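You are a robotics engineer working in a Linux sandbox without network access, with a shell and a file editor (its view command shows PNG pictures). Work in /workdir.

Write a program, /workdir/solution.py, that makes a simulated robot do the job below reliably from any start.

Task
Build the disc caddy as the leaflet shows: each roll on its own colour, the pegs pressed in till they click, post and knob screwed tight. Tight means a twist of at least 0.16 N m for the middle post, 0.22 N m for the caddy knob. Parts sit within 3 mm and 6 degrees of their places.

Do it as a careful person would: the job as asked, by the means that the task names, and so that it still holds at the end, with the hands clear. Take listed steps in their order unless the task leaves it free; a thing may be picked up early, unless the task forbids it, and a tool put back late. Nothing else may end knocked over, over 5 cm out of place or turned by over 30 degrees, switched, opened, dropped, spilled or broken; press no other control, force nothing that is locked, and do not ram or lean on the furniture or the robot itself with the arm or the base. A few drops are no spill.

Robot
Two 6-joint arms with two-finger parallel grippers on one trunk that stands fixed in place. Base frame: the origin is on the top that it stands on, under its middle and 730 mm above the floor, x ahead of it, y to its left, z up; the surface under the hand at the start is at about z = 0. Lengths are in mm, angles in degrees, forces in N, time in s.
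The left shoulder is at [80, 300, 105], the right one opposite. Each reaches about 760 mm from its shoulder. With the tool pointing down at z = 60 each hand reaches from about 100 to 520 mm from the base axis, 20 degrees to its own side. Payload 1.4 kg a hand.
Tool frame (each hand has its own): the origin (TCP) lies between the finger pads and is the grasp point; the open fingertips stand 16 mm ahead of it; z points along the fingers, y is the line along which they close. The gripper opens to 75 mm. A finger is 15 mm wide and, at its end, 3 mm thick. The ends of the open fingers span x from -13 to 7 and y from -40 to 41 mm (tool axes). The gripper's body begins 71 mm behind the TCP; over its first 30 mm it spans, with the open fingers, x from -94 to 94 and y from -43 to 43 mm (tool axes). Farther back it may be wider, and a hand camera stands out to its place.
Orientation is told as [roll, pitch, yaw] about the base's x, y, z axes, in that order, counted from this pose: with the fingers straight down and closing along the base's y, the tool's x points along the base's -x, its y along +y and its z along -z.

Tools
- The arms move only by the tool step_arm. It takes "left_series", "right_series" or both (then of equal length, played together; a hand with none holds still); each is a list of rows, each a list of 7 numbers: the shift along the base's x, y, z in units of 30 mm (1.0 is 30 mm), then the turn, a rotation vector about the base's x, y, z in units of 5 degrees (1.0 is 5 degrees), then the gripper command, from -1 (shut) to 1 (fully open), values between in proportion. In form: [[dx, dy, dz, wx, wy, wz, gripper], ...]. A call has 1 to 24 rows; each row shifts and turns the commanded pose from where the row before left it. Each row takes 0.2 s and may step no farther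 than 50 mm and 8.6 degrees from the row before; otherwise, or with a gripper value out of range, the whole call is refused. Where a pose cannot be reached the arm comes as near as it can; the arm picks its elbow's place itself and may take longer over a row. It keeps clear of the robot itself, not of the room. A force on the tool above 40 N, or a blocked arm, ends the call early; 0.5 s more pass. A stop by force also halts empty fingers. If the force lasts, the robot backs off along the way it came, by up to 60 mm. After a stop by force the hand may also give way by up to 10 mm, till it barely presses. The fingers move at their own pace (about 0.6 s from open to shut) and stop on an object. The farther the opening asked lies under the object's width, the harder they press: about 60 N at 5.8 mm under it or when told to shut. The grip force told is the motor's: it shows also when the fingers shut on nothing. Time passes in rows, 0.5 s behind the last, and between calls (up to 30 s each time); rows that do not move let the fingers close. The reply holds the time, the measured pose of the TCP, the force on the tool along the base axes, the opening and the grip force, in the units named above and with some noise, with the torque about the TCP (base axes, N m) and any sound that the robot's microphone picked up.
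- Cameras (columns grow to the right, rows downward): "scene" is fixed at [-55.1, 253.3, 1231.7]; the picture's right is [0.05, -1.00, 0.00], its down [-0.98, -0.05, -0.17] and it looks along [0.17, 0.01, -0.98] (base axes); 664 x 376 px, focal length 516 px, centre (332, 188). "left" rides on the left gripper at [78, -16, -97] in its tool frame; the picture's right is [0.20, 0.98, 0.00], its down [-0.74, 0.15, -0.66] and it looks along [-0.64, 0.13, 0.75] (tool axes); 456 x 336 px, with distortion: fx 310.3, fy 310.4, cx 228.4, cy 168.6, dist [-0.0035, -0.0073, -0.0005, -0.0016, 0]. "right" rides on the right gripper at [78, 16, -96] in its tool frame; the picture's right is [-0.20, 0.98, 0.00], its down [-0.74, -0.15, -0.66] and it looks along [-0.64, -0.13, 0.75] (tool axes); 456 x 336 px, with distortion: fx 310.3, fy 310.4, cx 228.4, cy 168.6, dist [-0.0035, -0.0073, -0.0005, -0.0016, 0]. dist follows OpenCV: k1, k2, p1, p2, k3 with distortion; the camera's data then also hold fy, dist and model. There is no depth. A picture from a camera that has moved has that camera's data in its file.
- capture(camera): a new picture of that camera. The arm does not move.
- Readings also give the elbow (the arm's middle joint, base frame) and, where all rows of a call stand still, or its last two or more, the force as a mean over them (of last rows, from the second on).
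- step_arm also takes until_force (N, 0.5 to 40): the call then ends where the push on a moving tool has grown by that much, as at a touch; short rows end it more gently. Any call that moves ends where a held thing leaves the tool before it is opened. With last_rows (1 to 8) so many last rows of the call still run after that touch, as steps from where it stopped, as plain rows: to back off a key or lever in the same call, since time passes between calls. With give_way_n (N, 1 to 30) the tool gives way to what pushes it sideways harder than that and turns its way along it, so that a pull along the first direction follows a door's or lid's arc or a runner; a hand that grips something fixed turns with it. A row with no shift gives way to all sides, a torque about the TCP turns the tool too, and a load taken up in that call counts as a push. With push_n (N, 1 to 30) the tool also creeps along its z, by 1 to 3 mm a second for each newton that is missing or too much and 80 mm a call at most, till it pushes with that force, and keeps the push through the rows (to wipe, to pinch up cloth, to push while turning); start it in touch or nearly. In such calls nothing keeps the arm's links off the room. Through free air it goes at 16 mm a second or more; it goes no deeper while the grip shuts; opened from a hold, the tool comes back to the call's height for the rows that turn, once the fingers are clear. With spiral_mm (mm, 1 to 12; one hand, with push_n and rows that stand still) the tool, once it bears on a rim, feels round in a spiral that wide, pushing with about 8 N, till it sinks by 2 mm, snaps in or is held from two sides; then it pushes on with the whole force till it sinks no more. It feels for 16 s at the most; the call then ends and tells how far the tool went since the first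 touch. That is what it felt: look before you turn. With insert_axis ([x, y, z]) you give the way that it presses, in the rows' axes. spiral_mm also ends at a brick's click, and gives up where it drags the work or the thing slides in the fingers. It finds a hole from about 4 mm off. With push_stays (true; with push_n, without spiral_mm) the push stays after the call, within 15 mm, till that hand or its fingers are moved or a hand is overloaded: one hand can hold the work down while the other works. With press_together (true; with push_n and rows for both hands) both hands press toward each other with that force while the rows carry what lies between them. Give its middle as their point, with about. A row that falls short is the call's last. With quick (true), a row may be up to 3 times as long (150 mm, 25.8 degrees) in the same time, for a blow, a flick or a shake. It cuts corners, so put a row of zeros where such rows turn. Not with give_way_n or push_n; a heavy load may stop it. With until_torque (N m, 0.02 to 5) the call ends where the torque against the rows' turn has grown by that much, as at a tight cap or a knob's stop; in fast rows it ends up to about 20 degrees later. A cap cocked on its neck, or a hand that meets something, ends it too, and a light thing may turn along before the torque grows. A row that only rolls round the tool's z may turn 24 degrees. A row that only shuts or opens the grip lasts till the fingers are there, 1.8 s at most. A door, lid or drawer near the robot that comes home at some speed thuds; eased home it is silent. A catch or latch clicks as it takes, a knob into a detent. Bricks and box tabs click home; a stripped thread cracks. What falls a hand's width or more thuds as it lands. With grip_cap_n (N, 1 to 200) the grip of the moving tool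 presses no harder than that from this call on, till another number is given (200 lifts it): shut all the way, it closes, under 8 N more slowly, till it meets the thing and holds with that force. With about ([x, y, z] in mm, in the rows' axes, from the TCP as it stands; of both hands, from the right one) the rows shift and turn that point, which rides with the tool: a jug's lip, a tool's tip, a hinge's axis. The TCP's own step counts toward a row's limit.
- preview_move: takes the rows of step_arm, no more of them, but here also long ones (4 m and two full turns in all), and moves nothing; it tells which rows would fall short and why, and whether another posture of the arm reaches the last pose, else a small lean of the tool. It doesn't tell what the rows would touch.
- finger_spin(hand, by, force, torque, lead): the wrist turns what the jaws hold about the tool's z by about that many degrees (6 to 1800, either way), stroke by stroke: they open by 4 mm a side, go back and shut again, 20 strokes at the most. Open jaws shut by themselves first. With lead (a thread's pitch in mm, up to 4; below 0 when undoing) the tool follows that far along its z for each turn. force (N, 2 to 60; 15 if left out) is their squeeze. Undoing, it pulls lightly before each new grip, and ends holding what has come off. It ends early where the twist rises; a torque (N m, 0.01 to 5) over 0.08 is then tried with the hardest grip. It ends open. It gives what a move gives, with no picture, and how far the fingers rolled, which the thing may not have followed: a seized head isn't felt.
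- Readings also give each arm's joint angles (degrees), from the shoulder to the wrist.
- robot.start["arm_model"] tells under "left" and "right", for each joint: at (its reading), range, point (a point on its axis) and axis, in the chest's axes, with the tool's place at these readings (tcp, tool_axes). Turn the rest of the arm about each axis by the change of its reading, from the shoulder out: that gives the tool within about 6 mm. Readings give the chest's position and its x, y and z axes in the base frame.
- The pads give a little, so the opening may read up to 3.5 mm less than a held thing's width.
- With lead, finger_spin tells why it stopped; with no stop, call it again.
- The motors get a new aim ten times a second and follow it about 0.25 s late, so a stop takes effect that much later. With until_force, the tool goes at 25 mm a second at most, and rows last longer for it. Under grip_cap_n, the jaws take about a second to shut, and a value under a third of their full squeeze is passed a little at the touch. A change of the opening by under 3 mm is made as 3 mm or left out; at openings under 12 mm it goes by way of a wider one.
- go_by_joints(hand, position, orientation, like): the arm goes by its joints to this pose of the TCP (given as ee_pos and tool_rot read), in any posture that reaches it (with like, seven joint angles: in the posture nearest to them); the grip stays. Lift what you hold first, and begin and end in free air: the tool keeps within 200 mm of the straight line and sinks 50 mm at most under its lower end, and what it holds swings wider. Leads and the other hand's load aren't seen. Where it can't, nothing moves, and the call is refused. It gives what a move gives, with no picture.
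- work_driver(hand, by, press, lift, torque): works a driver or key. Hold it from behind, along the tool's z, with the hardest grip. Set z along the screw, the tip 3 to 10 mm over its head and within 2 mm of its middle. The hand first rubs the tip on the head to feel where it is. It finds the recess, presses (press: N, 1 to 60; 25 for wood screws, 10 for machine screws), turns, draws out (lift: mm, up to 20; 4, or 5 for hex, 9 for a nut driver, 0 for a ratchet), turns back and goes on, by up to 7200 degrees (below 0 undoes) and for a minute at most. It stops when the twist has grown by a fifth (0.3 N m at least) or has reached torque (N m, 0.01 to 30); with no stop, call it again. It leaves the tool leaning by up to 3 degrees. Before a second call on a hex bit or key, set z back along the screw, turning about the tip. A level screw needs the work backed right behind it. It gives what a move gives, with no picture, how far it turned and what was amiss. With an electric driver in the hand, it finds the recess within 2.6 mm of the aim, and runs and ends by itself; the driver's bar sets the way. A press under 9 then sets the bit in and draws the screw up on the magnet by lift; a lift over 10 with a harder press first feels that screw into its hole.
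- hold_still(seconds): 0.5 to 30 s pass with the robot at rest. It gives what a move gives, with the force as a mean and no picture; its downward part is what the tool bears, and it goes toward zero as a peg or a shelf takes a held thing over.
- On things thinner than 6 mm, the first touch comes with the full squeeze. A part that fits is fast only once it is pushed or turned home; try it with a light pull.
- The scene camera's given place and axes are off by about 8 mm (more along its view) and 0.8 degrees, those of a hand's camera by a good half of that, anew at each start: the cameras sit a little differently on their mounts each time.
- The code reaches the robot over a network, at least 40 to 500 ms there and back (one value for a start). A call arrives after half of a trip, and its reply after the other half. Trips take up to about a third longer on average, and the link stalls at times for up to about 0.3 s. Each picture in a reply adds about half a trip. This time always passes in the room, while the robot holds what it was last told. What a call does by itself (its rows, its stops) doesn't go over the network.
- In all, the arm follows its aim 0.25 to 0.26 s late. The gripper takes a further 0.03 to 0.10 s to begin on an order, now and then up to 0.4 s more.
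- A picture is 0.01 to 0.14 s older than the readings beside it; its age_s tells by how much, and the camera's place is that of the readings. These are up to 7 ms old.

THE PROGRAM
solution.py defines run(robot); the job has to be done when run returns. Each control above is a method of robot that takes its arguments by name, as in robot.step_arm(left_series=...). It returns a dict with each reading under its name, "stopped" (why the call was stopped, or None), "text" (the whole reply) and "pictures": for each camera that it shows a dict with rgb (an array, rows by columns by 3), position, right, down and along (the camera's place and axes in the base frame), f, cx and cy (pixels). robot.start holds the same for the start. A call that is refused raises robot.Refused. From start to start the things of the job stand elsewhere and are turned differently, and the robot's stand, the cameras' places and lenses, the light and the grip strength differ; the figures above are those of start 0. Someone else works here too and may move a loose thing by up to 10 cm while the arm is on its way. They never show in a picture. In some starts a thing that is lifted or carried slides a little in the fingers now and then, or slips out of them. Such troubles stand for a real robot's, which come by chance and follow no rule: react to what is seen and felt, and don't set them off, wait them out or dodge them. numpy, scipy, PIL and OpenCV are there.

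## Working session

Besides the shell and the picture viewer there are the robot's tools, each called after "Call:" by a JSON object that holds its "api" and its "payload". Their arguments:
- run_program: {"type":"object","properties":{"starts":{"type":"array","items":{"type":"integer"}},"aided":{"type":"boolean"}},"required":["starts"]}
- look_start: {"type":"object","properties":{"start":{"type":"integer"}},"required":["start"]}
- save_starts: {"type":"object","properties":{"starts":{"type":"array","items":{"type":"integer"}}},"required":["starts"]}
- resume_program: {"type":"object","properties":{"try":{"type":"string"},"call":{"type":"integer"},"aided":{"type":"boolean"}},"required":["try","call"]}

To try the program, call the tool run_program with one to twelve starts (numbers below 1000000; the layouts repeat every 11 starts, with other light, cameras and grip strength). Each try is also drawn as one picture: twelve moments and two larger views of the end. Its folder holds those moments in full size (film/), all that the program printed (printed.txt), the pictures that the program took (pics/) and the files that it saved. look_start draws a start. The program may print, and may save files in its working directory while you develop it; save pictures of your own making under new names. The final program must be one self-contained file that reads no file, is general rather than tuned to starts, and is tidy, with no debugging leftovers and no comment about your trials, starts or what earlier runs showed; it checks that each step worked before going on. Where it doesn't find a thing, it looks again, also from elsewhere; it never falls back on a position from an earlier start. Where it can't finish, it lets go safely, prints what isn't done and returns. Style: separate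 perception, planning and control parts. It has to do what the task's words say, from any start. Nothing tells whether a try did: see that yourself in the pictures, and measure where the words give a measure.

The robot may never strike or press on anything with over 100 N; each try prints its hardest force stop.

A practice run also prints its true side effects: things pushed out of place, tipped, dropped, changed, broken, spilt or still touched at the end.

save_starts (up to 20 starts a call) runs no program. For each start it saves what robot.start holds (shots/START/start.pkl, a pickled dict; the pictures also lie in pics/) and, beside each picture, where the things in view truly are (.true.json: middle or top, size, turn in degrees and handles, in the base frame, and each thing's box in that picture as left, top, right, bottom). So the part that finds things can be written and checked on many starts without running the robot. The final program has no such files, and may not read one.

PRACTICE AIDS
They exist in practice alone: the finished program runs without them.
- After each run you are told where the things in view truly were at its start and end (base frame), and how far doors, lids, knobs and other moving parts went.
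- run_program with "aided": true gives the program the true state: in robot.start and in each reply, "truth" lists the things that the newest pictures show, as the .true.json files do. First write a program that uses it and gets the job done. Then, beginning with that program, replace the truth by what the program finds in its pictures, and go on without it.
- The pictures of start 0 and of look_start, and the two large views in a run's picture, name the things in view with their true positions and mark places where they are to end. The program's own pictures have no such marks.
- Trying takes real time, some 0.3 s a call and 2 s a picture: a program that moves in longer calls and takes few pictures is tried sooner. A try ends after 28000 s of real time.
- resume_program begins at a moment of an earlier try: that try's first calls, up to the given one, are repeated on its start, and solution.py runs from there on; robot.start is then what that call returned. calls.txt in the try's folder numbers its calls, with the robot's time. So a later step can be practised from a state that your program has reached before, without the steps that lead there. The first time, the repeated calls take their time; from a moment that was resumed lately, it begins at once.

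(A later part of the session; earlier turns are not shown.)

Call:
{"api": "run_program", "payload": {"starts": [130,131,132,133,134,135,136,137,138,139,140,141]}}

```text
start 130: the program ran to its end; ended at 1440 s after 1023 calls; force stops 0; side effects: none; picture: runs/063_start130/film.png
truly, at the start (base frame, mm): caddy base middle [260.0, 47.0, 18.0], turned -88.0 degrees; disc roll middle [294.0, -179.0, 24.0], turned 75.0 degrees; disc roll middle [154.0, -114.0, 24.0], turned 102.0 degrees; disc roll middle [291.0, -107.0, 24.0], turned 88.0 degrees; disc roll middle [168.0, -195.0, 24.0], turned 83.0 degrees; disc roll middle [396.0, -104.0, 24.0], turned 94.0 degrees; caddy lid middle [482.0, 301.0, 13.0], turned 99.0 degrees; brass collar middle [375.0, -166.0, 8.0], turned 85.0 degrees; guide peg middle [200.0, 376.0, 48.0], turned 74.0 degrees; guide peg middle [189.0, 338.0, 48.0], turned 74.0 degrees; guide peg middle [177.0, 299.0, 48.0], turned 74.0 degrees; guide peg middle [166.0, 261.0, 48.0], turned 74.0 degrees; guide peg middle [155.0, 222.0, 48.0], turned 74.0 degrees; guide peg middle [246.0, 362.0, 48.0], turned 74.0 degrees; guide peg middle [235.0, 324.0, 48.0], turned 74.0 degrees; guide peg middle [223.0, 286.0, 48.0], turned 74.0 degrees
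truly, at the end (base frame, mm): caddy base middle [260.0, 47.0, 18.0], turned -89.0 degrees; disc roll middle [203.0, 46.0, 46.0], turned 148.0 degrees; disc roll middle [245.0, -8.0, 46.0], turned 55.0 degrees; disc roll middle [309.0, 15.0, 46.0], turned 74.0 degrees; disc roll middle [307.0, 82.0, 46.0], turned 85.0 degrees; disc roll middle [242.0, 103.0, 46.0], turned 111.0 degrees; caddy lid middle [260.0, 47.0, 127.0], turned 47.0 degrees; brass collar middle [260.0, 47.0, 148.0], turned 130.0 degrees; guide peg middle [343.0, 79.0, 64.0], turned -44.0 degrees; guide peg middle [255.0, 135.0, 65.0], turned -24.0 degrees; guide peg middle [175.0, 69.0, 64.0], turned -33.0 degrees; guide peg middle [213.0, -27.0, 64.0], turned -38.0 degrees; guide peg middle [317.0, -21.0, 64.0], turned -14.0 degrees; guide peg middle [313.0, 118.0, 64.0], turned 18.0 degrees; guide peg middle [209.0, 119.0, 64.0], turned -6.0 degrees; guide peg middle [176.0, 21.0, 64.0], turned -21.0 degrees
The caddy is built.

start 131: the program ran to its end; ended at 1443 s after 896 calls; force stops 0; side effects: none; picture: runs/063_start131/film.png
truly, at the start (base frame, mm): caddy base middle [297.0, 262.0, 18.0], turned -93.0 degrees; disc roll middle [290.0, 10.0, 24.0], turned 77.0 degrees; disc roll middle [125.0, 133.0, 24.0], turned 101.0 degrees; disc roll middle [273.0, 84.0, 24.0], turned 86.0 degrees; disc roll middle [187.0, 2.0, 24.0], turned 50.0 degrees; disc roll middle [384.0, 95.0, 24.0], turned 72.0 degrees; caddy lid middle [433.0, 531.0, 13.0], turned 90.0 degrees; brass collar middle [352.0, -2.0, 8.0], turned 79.0 degrees; guide peg middle [121.0, 588.0, 48.0], turned 108.0 degrees; guide peg middle [133.0, 550.0, 48.0], turned 108.0 degrees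; guide peg middle [146.0, 512.0, 48.0], turned 108.0 degrees; guide peg middle [158.0, 474.0, 48.0], turned 108.0 degrees; guide peg middle [167.0, 603.0, 48.0], turned 108.0 degrees; guide peg middle [179.0, 565.0, 48.0], turned 108.0 degrees; guide peg middle [191.0, 527.0, 48.0], turned 108.0 degrees; middle post middle [436.0, -24.0, 72.0], turned 111.0 degrees
truly, at the end (base frame, mm): caddy base middle [297.0, 262.0, 18.0], turned -93.0 degrees; disc roll middle [239.0, 266.0, 46.0], turned -1.0 degrees; disc roll middle [275.0, 209.0, 46.0], turned 129.0 degrees; disc roll middle [342.0, 226.0, 46.0], turned 133.0 degrees; disc roll middle [346.0, 293.0, 46.0], turned 117.0 degrees; disc roll middle [283.0, 318.0, 46.0], turned 170.0 degrees; caddy lid middle [297.0, 263.0, 127.0], turned 48.0 degrees; brass collar middle [297.0, 263.0, 148.0], turned 116.0 degrees; guide peg middle [347.0, 190.0, 64.0], turned 30.0 degrees; guide peg middle [243.0, 192.0, 64.0], turned 41.0 degrees; guide peg middle [213.0, 291.0, 64.0], turned -25.0 degrees; guide peg middle [299.0, 350.0, 64.0], turned 51.0 degrees; guide peg middle [381.0, 288.0, 64.0], turned 78.0 degrees; guide peg middle [378.0, 227.0, 64.0], turned 43.0 degrees; guide peg middle [288.0, 174.0, 64.0], turned 16.0 degrees; guide peg middle [211.0, 243.0, 65.0], turned 22.0 degrees
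The caddy is built.

start 132: the program ran to its end; ended at 1377 s after 920 calls; force stops 0; side effects: none; picture: runs/063_start132/film.png
truly, at the start (base frame, mm): caddy base middle [283.0, 427.0, 18.0], turned -92.0 degrees; disc roll middle [227.0, 147.0, 24.0], turned 96.0 degrees; disc roll middle [172.0, 244.0, 24.0], turned 96.0 degrees; disc roll middle [243.0, 248.0, 24.0], turned 85.0 degrees; disc roll middle [114.0, 126.0, 24.0], turned 86.0 degrees; disc roll middle [351.0, 251.0, 24.0], turned 100.0 degrees; caddy lid middle [321.0, 715.0, 13.0], turned 97.0 degrees; brass collar middle [365.0, 179.0, 8.0], turned 81.0 degrees; guide peg middle [72.0, 715.0, 48.0], turned 90.0 degrees; guide peg middle [72.0, 675.0, 48.0], turned 90.0 degrees; guide peg middle [72.0, 635.0, 48.0], turned 90.0 degrees; guide peg middle [72.0, 595.0, 48.0], turned 90.0 degrees; guide peg middle [72.0, 555.0, 48.0], turned 90.0 degrees; guide peg middle [120.0, 715.0, 48.0], turned 90.0 degrees; guide peg middle [120.0, 675.0, 48.0], turned 90.0 degrees; guide peg middle [120.0, 635.0, 48.0], turned 90.0 degrees
truly, at the end (base frame, mm): caddy base middle [283.0, 427.0, 18.0], turned -92.0 degrees; disc roll middle [225.0, 429.0, 46.0], turned 126.0 degrees; disc roll middle [262.0, 371.0, 46.0], turned 103.0 degrees; disc roll middle [329.0, 391.0, 46.0], turned 105.0 degrees; disc roll middle [332.0, 458.0, 46.0], turned 160.0 degrees; disc roll middle [268.0, 482.0, 46.0], turned 176.0 degrees; caddy lid middle [283.0, 427.0, 127.0], turned 69.0 degrees; brass collar middle [282.0, 427.0, 148.0], turned 133.0 degrees; guide peg middle [367.0, 454.0, 64.0], turned -96.0 degrees; guide peg middle [237.0, 502.0, 64.0], turned 55.0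 degrees; guide peg middle [197.0, 406.0, 64.0], turned 70.0 degrees; guide peg middle [276.0, 339.0, 65.0], turned 13.0 degrees; guide peg middle [365.0, 393.0, 64.0], turned 11.0 degrees; guide peg middle [340.0, 494.0, 64.0], turned -67.0 degrees; guide peg middle [284.0, 515.0, 64.0], turned 73.0 degrees; guide peg middle [199.0, 455.0, 64.0], turned 58.0 degrees
The caddy is built.

start 133: the program ran to its end; ended at 1387 s after 881 calls; force stops 0; side effects: none; picture: runs/063_start133/film.png
truly, at the start (base frame, mm): caddy base middle [271.0, 271.0, 18.0], turned -95.0 degrees; disc roll middle [274.0, -3.0, 24.0], turned 86.0 degrees; disc roll middle [100.0, 146.0, 24.0], turned 88.0 degrees; disc roll middle [259.0, 116.0, 24.0], turned 91.0 degrees; disc roll middle [122.0, 42.0, 24.0], turned 100.0 degrees; disc roll middle [364.0, 59.0, 24.0], turned 64.0 degrees; caddy lid middle [434.0, 539.0, 13.0], turned 82.0 degrees; brass collar middle [376.0, -11.0, 8.0], turned 64.0 degrees; guide peg middle [171.0, 600.0, 48.0], turned 96.0 degrees; guide peg middle [175.0, 561.0, 48.0], turned 96.0 degrees; guide peg middle [179.0, 521.0, 48.0], turned 96.0 degrees; guide peg middle [183.0, 481.0, 48.0], turned 96.0 degrees; guide peg middle [187.0, 441.0, 48.0], turned 96.0 degrees; guide peg middle [219.0, 605.0, 48.0], turned 96.0 degrees; guide peg middle [223.0, 565.0, 48.0], turned 96.0 degrees; guide peg middle [227.0, 526.0, 48.0], turned 96.0 degrees
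truly, at the end (base frame, mm): caddy base middle [271.0, 271.0, 18.0], turned -95.0 degrees; disc roll middle [212.0, 276.0, 46.0], turned 7.0 degrees; disc roll middle [247.0, 218.0, 46.0], turned 129.0 degrees; disc roll middle [313.0, 234.0, 46.0], turned 135.0 degrees; disc roll middle [320.0, 300.0, 46.0], turned 170.0 degrees; disc roll middle [257.0, 327.0, 46.0], turned 166.0 degrees; caddy lid middle [270.0, 271.0, 127.0], turned 42.0 degrees; brass collar middle [270.0, 271.0, 148.0], turned 103.0 degrees; guide peg middle [319.0, 197.0, 64.0], turned 65.0 degrees; guide peg middle [215.0, 203.0, 64.0], turned 37.0 degrees; guide peg middle [188.0, 303.0, 64.0], turned -28.0 degrees; guide peg middle [275.0, 359.0, 64.0], turned 49.0 degrees; guide peg middle [331.0, 336.0, 64.0], turned 55.0 degrees; guide peg middle [356.0, 294.0, 64.0], turned 77.0 degrees; guide peg middle [350.0, 234.0, 64.0], turned 37.0 degrees; guide peg middle [184.0, 255.0, 64.0], turned -5.0 degrees
The caddy is built.

start 134: the program ran to its end; ended at 1307 s after 843 calls; force stops 0; side effects: none; picture: runs/063_start134/film.png
truly, at the start (base frame, mm): caddy base middle [322.0, 357.0, 18.0], turned -95.0 degrees; disc roll middle [296.0, 115.0, 24.0], turned 97.0 degrees; disc roll middle [134.0, 224.0, 24.0], turned 99.0 degrees; disc roll middle [214.0, 187.0, 24.0], turned 93.0 degrees; disc roll middle [107.0, 121.0, 24.0], turned 54.0 degrees; disc roll middle [320.0, 184.0, 24.0], turned 91.0 degrees; caddy lid middle [427.0, 602.0, 13.0], turned 86.0 degrees; brass collar middle [354.0, 70.0, 8.0], turned 82.0 degrees; guide peg middle [164.0, 708.0, 48.0], turned 75.0 degrees; guide peg middle [154.0, 670.0, 48.0], turned 75.0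 degrees; guide peg middle [144.0, 631.0, 48.0], turned 75.0 degrees; guide peg middle [133.0, 593.0, 48.0], turned 75.0 degrees; guide peg middle [123.0, 554.0, 48.0], turned 75.0 degrees; guide peg middle [190.0, 619.0, 48.0], turned 75.0 degrees; middle post middle [426.0, 43.0, 72.0], turned 93.0 degrees; caddy knob middle [287.0, 11.0, 19.0], turned 87.0 degrees
truly, at the end (base frame, mm): caddy base middle [322.0, 357.0, 18.0], turned -95.0 degrees; disc roll middle [264.0, 362.0, 46.0], turned -90.0 degrees; disc roll middle [300.0, 303.0, 46.0], turned 28.0 degrees; disc roll middle [365.0, 320.0, 46.0], turned 161.0 degrees; disc roll middle [372.0, 386.0, 46.0], turned 125.0 degrees; disc roll middle [309.0, 413.0, 46.0], turned -136.0 degrees; caddy lid middle [322.0, 358.0, 127.0], turned 58.0 degrees; brass collar middle [322.0, 358.0, 148.0], turned 133.0 degrees; guide peg middle [407.0, 380.0, 64.0], turned 109.0 degrees; guide peg middle [370.0, 283.0, 64.0], turned -6.0 degrees; guide peg middle [267.0, 288.0, 64.0], turned -3.0 degrees; guide peg middle [240.0, 389.0, 65.0], turned 25.0 degrees; guide peg middle [311.0, 269.0, 64.0], turned -9.0 degrees; guide peg middle [235.0, 340.0, 64.0], turned 53.0 degrees; guide peg middle [279.0, 434.0, 64.0], turned 32.0 degrees; guide peg middle [382.0, 421.0, 64.0], turned 22.0 degrees
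The caddy is built.

start 135: the program ran to its end; ended at 1439 s after 890 calls; force stops 0; side effects: none; picture: runs/063_start135/film.png
truly, at the start (base frame, mm): caddy base middle [297.0, 276.0, 18.0], turned -91.0 degrees; disc roll middle [321.0, 17.0, 24.0], turned 86.0 degrees; disc roll middle [115.0, 109.0, 24.0], turned 126.0 degrees; disc roll middle [290.0, 112.0, 24.0], turned 83.0 degrees; disc roll middle [209.0, 62.0, 24.0], turned 102.0 degrees; disc roll middle [372.0, 121.0, 24.0], turned 73.0 degrees; caddy lid middle [401.0, 532.0, 13.0], turned 95.0 degrees; brass collar middle [393.0, 35.0, 8.0], turned 101.0 degrees; guide peg middle [146.0, 588.0, 48.0], turned 95.0 degrees; guide peg middle [149.0, 548.0, 48.0], turned 95.0 degrees; guide peg middle [153.0, 508.0, 48.0], turned 95.0 degrees; guide peg middle [156.0, 468.0, 48.0], turned 95.0 degrees; guide peg middle [194.0, 592.0, 48.0], turned 95.0 degrees; guide peg middle [197.0, 552.0, 48.0], turned 95.0 degrees; guide peg middle [201.0, 512.0, 48.0], turned 95.0 degrees; middle post middle [353.0, -58.0, 72.0], turned 91.0 degrees
truly, at the end (base frame, mm): caddy base middle [296.0, 276.0, 18.0], turned -91.0 degrees; disc roll middle [238.0, 277.0, 46.0], turned 7.0 degrees; disc roll middle [278.0, 222.0, 46.0], turned 132.0 degrees; disc roll middle [343.0, 241.0, 46.0], turned 132.0 degrees; disc roll middle [345.0, 309.0, 46.0], turned 164.0 degrees; disc roll middle [279.0, 331.0, 46.0], turned 168.0 degrees; caddy lid middle [297.0, 276.0, 127.0], turned 53.0 degrees; brass collar middle [296.0, 277.0, 148.0], turned 134.0 degrees; guide peg middle [353.0, 344.0, 64.0], turned 47.0 degrees; guide peg middle [249.0, 351.0, 65.0], turned 38.0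 degrees; guide peg middle [211.0, 254.0, 64.0], turned 0.0 degrees; guide peg middle [291.0, 188.0, 64.0], turned 3.0 degrees; guide peg middle [379.0, 244.0, 64.0], turned 8.0 degrees; guide peg middle [380.0, 304.0, 65.0], turned 58.0 degrees; guide peg middle [296.0, 365.0, 64.0], turned 47.0 degrees; guide peg middle [212.0, 303.0, 64.0], turned -27.0 degrees
Trouble: stopped on the way: stopped in row 5 (left hand): the held thing left the tool; the commanded pose is now the measured one
The caddy is built.

start 136: the program ran to its end; ended at 1433 s after 914 calls; force stops 0; side effects: none; picture: runs/063_start136/film.png
truly, at the start (base frame, mm): caddy base middle [318.0, 265.0, 18.0], turned -88.0 degrees; disc roll middle [307.0, -5.0, 24.0], turned 89.0 degrees; disc roll middle [124.0, 135.0, 24.0], turned 84.0 degrees; disc roll middle [205.0, 107.0, 24.0], turned 104.0 degrees; disc roll middle [221.0, -4.0, 24.0], turned 100.0 degrees; disc roll middle [295.0, 74.0, 24.0], turned 96.0 degrees; caddy lid middle [432.0, 516.0, 13.0], turned 93.0 degrees; brass collar middle [397.0, 6.0, 8.0], turned 122.0 degrees; guide peg middle [171.0, 592.0, 48.0], turned 66.0 degrees; guide peg middle [155.0, 556.0, 48.0], turned 66.0 degrees; guide peg middle [138.0, 519.0, 48.0], turned 66.0 degrees; guide peg middle [122.0, 483.0, 48.0], turned 66.0 degrees; guide peg middle [105.0, 447.0, 48.0], turned 66.0 degrees; guide peg middle [215.0, 573.0, 48.0], turned 66.0 degrees; guide peg middle [199.0, 536.0, 48.0], turned 66.0 degrees; guide peg middle [182.0, 500.0, 48.0], turned 66.0 degrees
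truly, at the end (base frame, mm): caddy base middle [318.0, 265.0, 18.0], turned -88.0 degrees; disc roll middle [260.0, 264.0, 46.0], turned 15.0 degrees; disc roll middle [301.0, 209.0, 46.0], turned 122.0 degrees; disc roll middle [365.0, 232.0, 46.0], turned 83.0 degrees; disc roll middle [363.0, 300.0, 46.0], turned 160.0 degrees; disc roll middle [297.0, 320.0, 46.0], turned -147.0 degrees; caddy lid middle [318.0, 264.0, 127.0], turned 54.0 degrees; brass collar middle [318.0, 264.0, 148.0], turned 148.0 degrees; guide peg middle [399.0, 298.0, 64.0], turned 27.0 degrees; guide peg middle [374.0, 197.0, 64.0], turned -27.0 degrees; guide peg middle [271.0, 190.0, 65.0], turned -38.0 degrees; guide peg middle [232.0, 286.0, 64.0], turned 13.0 degrees; guide peg middle [311.0, 353.0, 64.0], turned -37.0 degrees; guide peg middle [402.0, 238.0, 64.0], turned 12.0 degrees; guide peg middle [318.0, 177.0, 64.0], turned -27.0 degrees; guide peg middle [234.0, 238.0, 64.0], turned -24.0 degrees
The caddy is built.

start 137: the program ran to its end; ended at 1253 s after 874 calls; force stops 0; side effects: none; picture: runs/063_start137/film.png
truly, at the start (base frame, mm): caddy base middle [298.0, 257.0, 18.0], turned -81.0 degrees; disc roll middle [337.0, -38.0, 24.0], turned 119.0 degrees; disc roll middle [122.0, 160.0, 24.0], turned 117.0 degrees; disc roll middle [252.0, 74.0, 24.0], turned 88.0 degrees; disc roll middle [156.0, 62.0, 24.0], turned 56.0 degrees; disc roll middle [370.0, 69.0, 24.0], turned 111.0 degrees; caddy lid middle [414.0, 531.0, 13.0], turned 82.0 degrees; brass collar middle [436.0, 86.0, 8.0], turned 100.0 degrees; guide peg middle [184.0, 581.0, 48.0], turned 58.0 degrees; guide peg middle [163.0, 548.0, 48.0], turned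 58.0 degrees; guide peg middle [141.0, 514.0, 48.0], turned 58.0 degrees; guide peg middle [120.0, 480.0, 48.0], turned 58.0 degrees; guide peg middle [98.0, 447.0, 48.0], turned 58.0 degrees; guide peg middle [225.0, 556.0, 48.0], turned 58.0 degrees; guide peg middle [203.0, 522.0, 48.0], turned 58.0 degrees; guide peg middle [182.0, 488.0, 48.0], turned 58.0 degrees
truly, at the end (base frame, mm): caddy base middle [298.0, 257.0, 18.0], turned -81.0 degrees; disc roll middle [241.0, 248.0, 46.0], turned 39.0 degrees; disc roll middle [290.0, 200.0, 46.0], turned 153.0 degrees; disc roll middle [349.0, 231.0, 46.0], turned 153.0 degrees; disc roll middle [339.0, 298.0, 46.0], turned 132.0 degrees; disc roll middle [272.0, 309.0, 46.0], turned -136.0 degrees; caddy lid middle [298.0, 257.0, 127.0], turned 40.0 degrees; brass collar middle [298.0, 257.0, 148.0], turned 102.0 degrees; guide peg middle [375.0, 300.0, 64.0], turned 12.0 degrees; guide peg middle [281.0, 343.0, 64.0], turned 2.0 degrees; guide peg middle [210.0, 268.0, 64.0], turned -62.0 degrees; guide peg middle [260.0, 177.0, 64.0], turned 7.0 degrees; guide peg middle [362.0, 197.0, 64.0], turned -71.0 degrees; guide peg middle [341.0, 334.0, 64.0], turned 11.0 degrees; guide peg middle [238.0, 322.0, 64.0], turned 3.0 degrees; guide peg middle [218.0, 220.0, 64.0], turned -22.0 degrees
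The caddy is built.

start 138: the program ran to its end; ended at 1570 s after 1012 calls; force stops 0; side effects: none; picture: runs/063_start138/film.png
truly, at the start (base frame, mm): caddy base middle [248.0, 312.0, 18.0], turned -97.0 degrees; disc roll middle [270.0, 44.0, 24.0], turned 84.0 degrees; disc roll middle [156.0, 136.0, 24.0], turned 78.0 degrees; disc roll middle [254.0, 148.0, 24.0], turned 94.0 degrees; disc roll middle [190.0, 52.0, 24.0], turned 84.0 degrees; disc roll middle [374.0, 140.0, 24.0], turned 101.0 degrees; caddy lid middle [385.0, 576.0, 13.0], turned 86.0 degrees; brass collar middle [352.0, 52.0, 8.0], turned 107.0 degrees; guide peg middle [95.0, 658.0, 48.0], turned 104.0 degrees; guide peg middle [105.0, 619.0, 48.0], turned 104.0 degrees; guide peg middle [114.0, 581.0, 48.0], turned 104.0 degrees; guide peg middle [124.0, 542.0, 48.0], turned 104.0 degrees; guide peg middle [134.0, 503.0, 48.0], turned 104.0 degrees; guide peg middle [141.0, 670.0, 48.0], turned 104.0 degrees; guide peg middle [151.0, 631.0, 48.0], turned 104.0 degrees; guide peg middle [161.0, 592.0, 48.0], turned 104.0 degrees
truly, at the end (base frame, mm): caddy base middle [248.0, 312.0, 18.0], turned -97.0 degrees; disc roll middle [191.0, 319.0, 46.0], turned -98.0 degrees; disc roll middle [224.0, 259.0, 46.0], turned 57.0 degrees; disc roll middle [290.0, 271.0, 46.0], turned 130.0 degrees; disc roll middle [299.0, 339.0, 46.0], turned 140.0 degrees; disc roll middle [238.0, 369.0, 46.0], turned -172.0 degrees; caddy lid middle [248.0, 312.0, 127.0], turned 56.0 degrees; brass collar middle [248.0, 312.0, 148.0], turned 159.0 degrees; guide peg middle [294.0, 236.0, 64.0], turned -72.0 degrees; guide peg middle [190.0, 245.0, 64.0],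 turned 32.0 degrees; guide peg middle [167.0, 346.0, 64.0], turned 87.0 degrees; guide peg middle [256.0, 400.0, 64.0], turned 29.0 degrees; guide peg middle [311.0, 374.0, 64.0], turned 44.0 degrees; guide peg middle [334.0, 332.0, 64.0], turned -69.0 degrees; guide peg middle [327.0, 272.0, 64.0], turned 41.0 degrees; guide peg middle [234.0, 225.0, 64.0], turned 10.0 degrees
Trouble: the lid is not where it was
The caddy is built.

start 139: the program ran to its end; ended at 1344 s after 920 calls; force stops 0; side effects: none; picture: runs/063_start139/film.png
truly, at the start (base frame, mm): caddy base middle [281.0, 265.0, 18.0], turned -92.0 degrees; disc roll middle [305.0, 21.0, 24.0], turned 81.0 degrees; disc roll middle [94.0, 136.0, 24.0], turned 126.0 degrees; disc roll middle [303.0, 98.0, 24.0], turned 82.0 degrees; disc roll middle [195.0, -8.0, 24.0], turned 98.0 degrees; disc roll middle [392.0, 84.0, 24.0], turned 108.0 degrees; caddy lid middle [406.0, 522.0, 13.0], turned 89.0 degrees; brass collar middle [399.0, 4.0, 8.0], turned 110.0 degrees; guide peg middle [151.0, 477.0, 48.0], turned 69.0 degrees; middle post middle [319.0, -95.0, 72.0], turned 92.0 degrees; caddy knob middle [183.0, -99.0, 19.0], turned 108.0 degrees; blossom disc middle [381.0, -288.0, 35.0], turned -90.0 degrees; blossom disc middle [343.0, -288.0, 35.0], turned -90.0 degrees; blossom disc middle [305.0, -288.0, 35.0], turned -90.0 degrees; blossom rack middle [305.0, -288.0, 12.0], turned -90.0 degrees; blossom disc middle [362.0, -188.0, 35.0], turned -90.0 degrees
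truly, at the end (base frame, mm): caddy base middle [281.0, 265.0, 18.0], turned -92.0 degrees; disc roll middle [224.0, 268.0, 46.0], turned -1.0 degrees; disc roll middle [260.0, 211.0, 46.0], turned 168.0 degrees; disc roll middle [326.0, 230.0, 46.0], turned 122.0 degrees; disc roll middle [330.0, 297.0, 46.0], turned 161.0 degrees; disc roll middle [266.0, 321.0, 46.0], turned -152.0 degrees; caddy lid middle [282.0, 265.0, 127.0], turned 47.0 degrees; brass collar middle [281.0, 265.0, 148.0], turned 146.0 degrees; guide peg middle [365.0, 293.0, 64.0], turned 79.0 degrees; guide peg middle [333.0, 194.0, 64.0], turned 5.0 degrees; guide peg middle [229.0, 194.0, 64.0], turned -30.0 degrees; guide peg middle [197.0, 293.0, 64.0], turned -64.0 degrees; guide peg middle [281.0, 354.0, 64.0], turned 14.0 degrees; guide peg middle [363.0, 232.0, 64.0], turned 56.0 degrees; guide peg middle [274.0, 177.0, 64.0], turned -20.0 degrees; guide peg middle [195.0, 244.0, 65.0], turned 69.0 degrees
The caddy is built.

start 140: the program ran to its end; ended at 1432 s after 985 calls; force stops 0; side effects: none; picture: runs/063_start140/film.png
truly, at the start (base frame, mm): caddy base middle [283.0, 153.0, 18.0], turned -83.0 degrees; disc roll middle [295.0, -97.0, 24.0], turned 89.0 degrees; disc roll middle [106.0, 83.0, 24.0], turned 96.0 degrees; disc roll middle [264.0, -15.0, 24.0], turned 115.0 degrees; disc roll middle [159.0, -103.0, 24.0], turned 69.0 degrees; disc roll middle [368.0, -12.0, 24.0], turned 88.0 degrees; caddy lid middle [419.0, 441.0, 13.0], turned 86.0 degrees; brass collar middle [385.0, -79.0, 8.0], turned 109.0 degrees; guide peg middle [146.0, 507.0, 48.0], turned 112.0 degrees; guide peg middle [161.0, 470.0, 48.0], turned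 112.0 degrees; guide peg middle [207.0, 359.0, 48.0], turned 112.0 degrees; guide peg middle [190.0, 525.0, 48.0], turned 112.0 degrees; guide peg middle [205.0, 488.0, 48.0], turned 112.0 degrees; guide peg middle [251.0, 377.0, 48.0], turned 112.0 degrees; middle post middle [316.0, -195.0, 72.0], turned 84.0 degrees; caddy knob middle [261.0, -208.0, 19.0], turned 105.0 degrees
truly, at the end (base frame, mm): caddy base middle [283.0, 153.0, 18.0], turned -83.0 degrees; disc roll middle [226.0, 146.0, 46.0], turned 16.0 degrees; disc roll middle [273.0, 96.0, 46.0], turned 111.0 degrees; disc roll middle [334.0, 126.0, 46.0], turned 105.0 degrees; disc roll middle [324.0, 192.0, 46.0], turned 148.0 degrees; disc roll middle [257.0, 205.0, 46.0], turned -152.0 degrees; caddy lid middle [283.0, 153.0, 127.0], turned 32.0 degrees; brass collar middle [282.0, 153.0, 148.0], turned 115.0 degrees; guide peg middle [328.0, 229.0, 65.0], turned 80.0 degrees; guide peg middle [224.0, 220.0, 64.0], turned 56.0 degrees; guide peg middle [202.0, 118.0, 64.0], turned 1.0 degrees; guide peg middle [291.0, 66.0, 64.0], turned -6.0 degrees; guide peg middle [369.0, 134.0, 64.0], turned 21.0 degrees; guide peg middle [361.0, 194.0, 64.0], turned 112.0 degrees; guide peg middle [268.0, 241.0, 64.0], turned 35.0 degrees; guide peg middle [195.0, 167.0, 64.0], turned 5.0 degrees
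The caddy is built.

start 141: the program ran to its end; ended at 1782 s after 1034 calls; force stops 0; side effects: none; picture: runs/063_start141/film.png
truly, at the start (base frame, mm): caddy base middle [260.0, 47.0, 18.0], turned -88.0 degrees; disc roll middle [294.0, -179.0, 24.0], turned 75.0 degrees; disc roll middle [154.0, -114.0, 24.0], turned 102.0 degrees; disc roll middle [291.0, -107.0, 24.0], turned 88.0 degrees; disc roll middle [168.0, -195.0, 24.0], turned 83.0 degrees; disc roll middle [396.0, -104.0, 24.0], turned 94.0 degrees; caddy lid middle [482.0, 301.0, 13.0], turned 99.0 degrees; brass collar middle [375.0, -166.0, 8.0], turned 85.0 degrees; guide peg middle [200.0, 376.0, 48.0], turned 74.0 degrees; guide peg middle [189.0, 338.0, 48.0], turned 74.0 degrees; guide peg middle [177.0, 299.0, 48.0], turned 74.0 degrees; guide peg middle [166.0, 261.0, 48.0], turned 74.0 degrees; guide peg middle [155.0, 222.0, 48.0], turned 74.0 degrees; guide peg middle [246.0, 362.0, 48.0], turned 74.0 degrees; guide peg middle [235.0, 324.0, 48.0], turned 74.0 degrees; guide peg middle [223.0, 286.0, 48.0], turned 74.0 degrees
truly, at the end (base frame, mm): caddy base middle [260.0, 47.0, 18.0], turned -89.0 degrees; disc roll middle [202.0, 46.0, 46.0], turned 133.0 degrees; disc roll middle [245.0, -8.0, 46.0], turned 50.0 degrees; disc roll middle [309.0, 15.0, 46.0], turned 74.0 degrees; disc roll middle [307.0, 83.0, 46.0], turned 85.0 degrees; disc roll middle [242.0, 103.0, 46.0], turned 111.0 degrees; caddy lid middle [260.0, 47.0, 127.0], turned 47.0 degrees; brass collar middle [260.0, 47.0, 148.0], turned 130.0 degrees; guide peg middle [343.0, 79.0, 64.0], turned -49.0 degrees; guide peg middle [317.0, -21.0, 64.0], turned 14.0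 degrees; guide peg middle [213.0, -27.0, 64.0], turned -38.0 degrees; guide peg middle [175.0, 69.0, 64.0], turned -36.0 degrees; guide peg middle [255.0, 135.0, 64.0], turned 118.0 degrees; guide peg middle [344.0, 19.0, 65.0], turned -103.0 degrees; guide peg middle [260.0, -41.0, 64.0], turned -20.0 degrees; guide peg middle [176.0, 21.0, 64.0], turned -20.0 degrees
The caddy is built.
```

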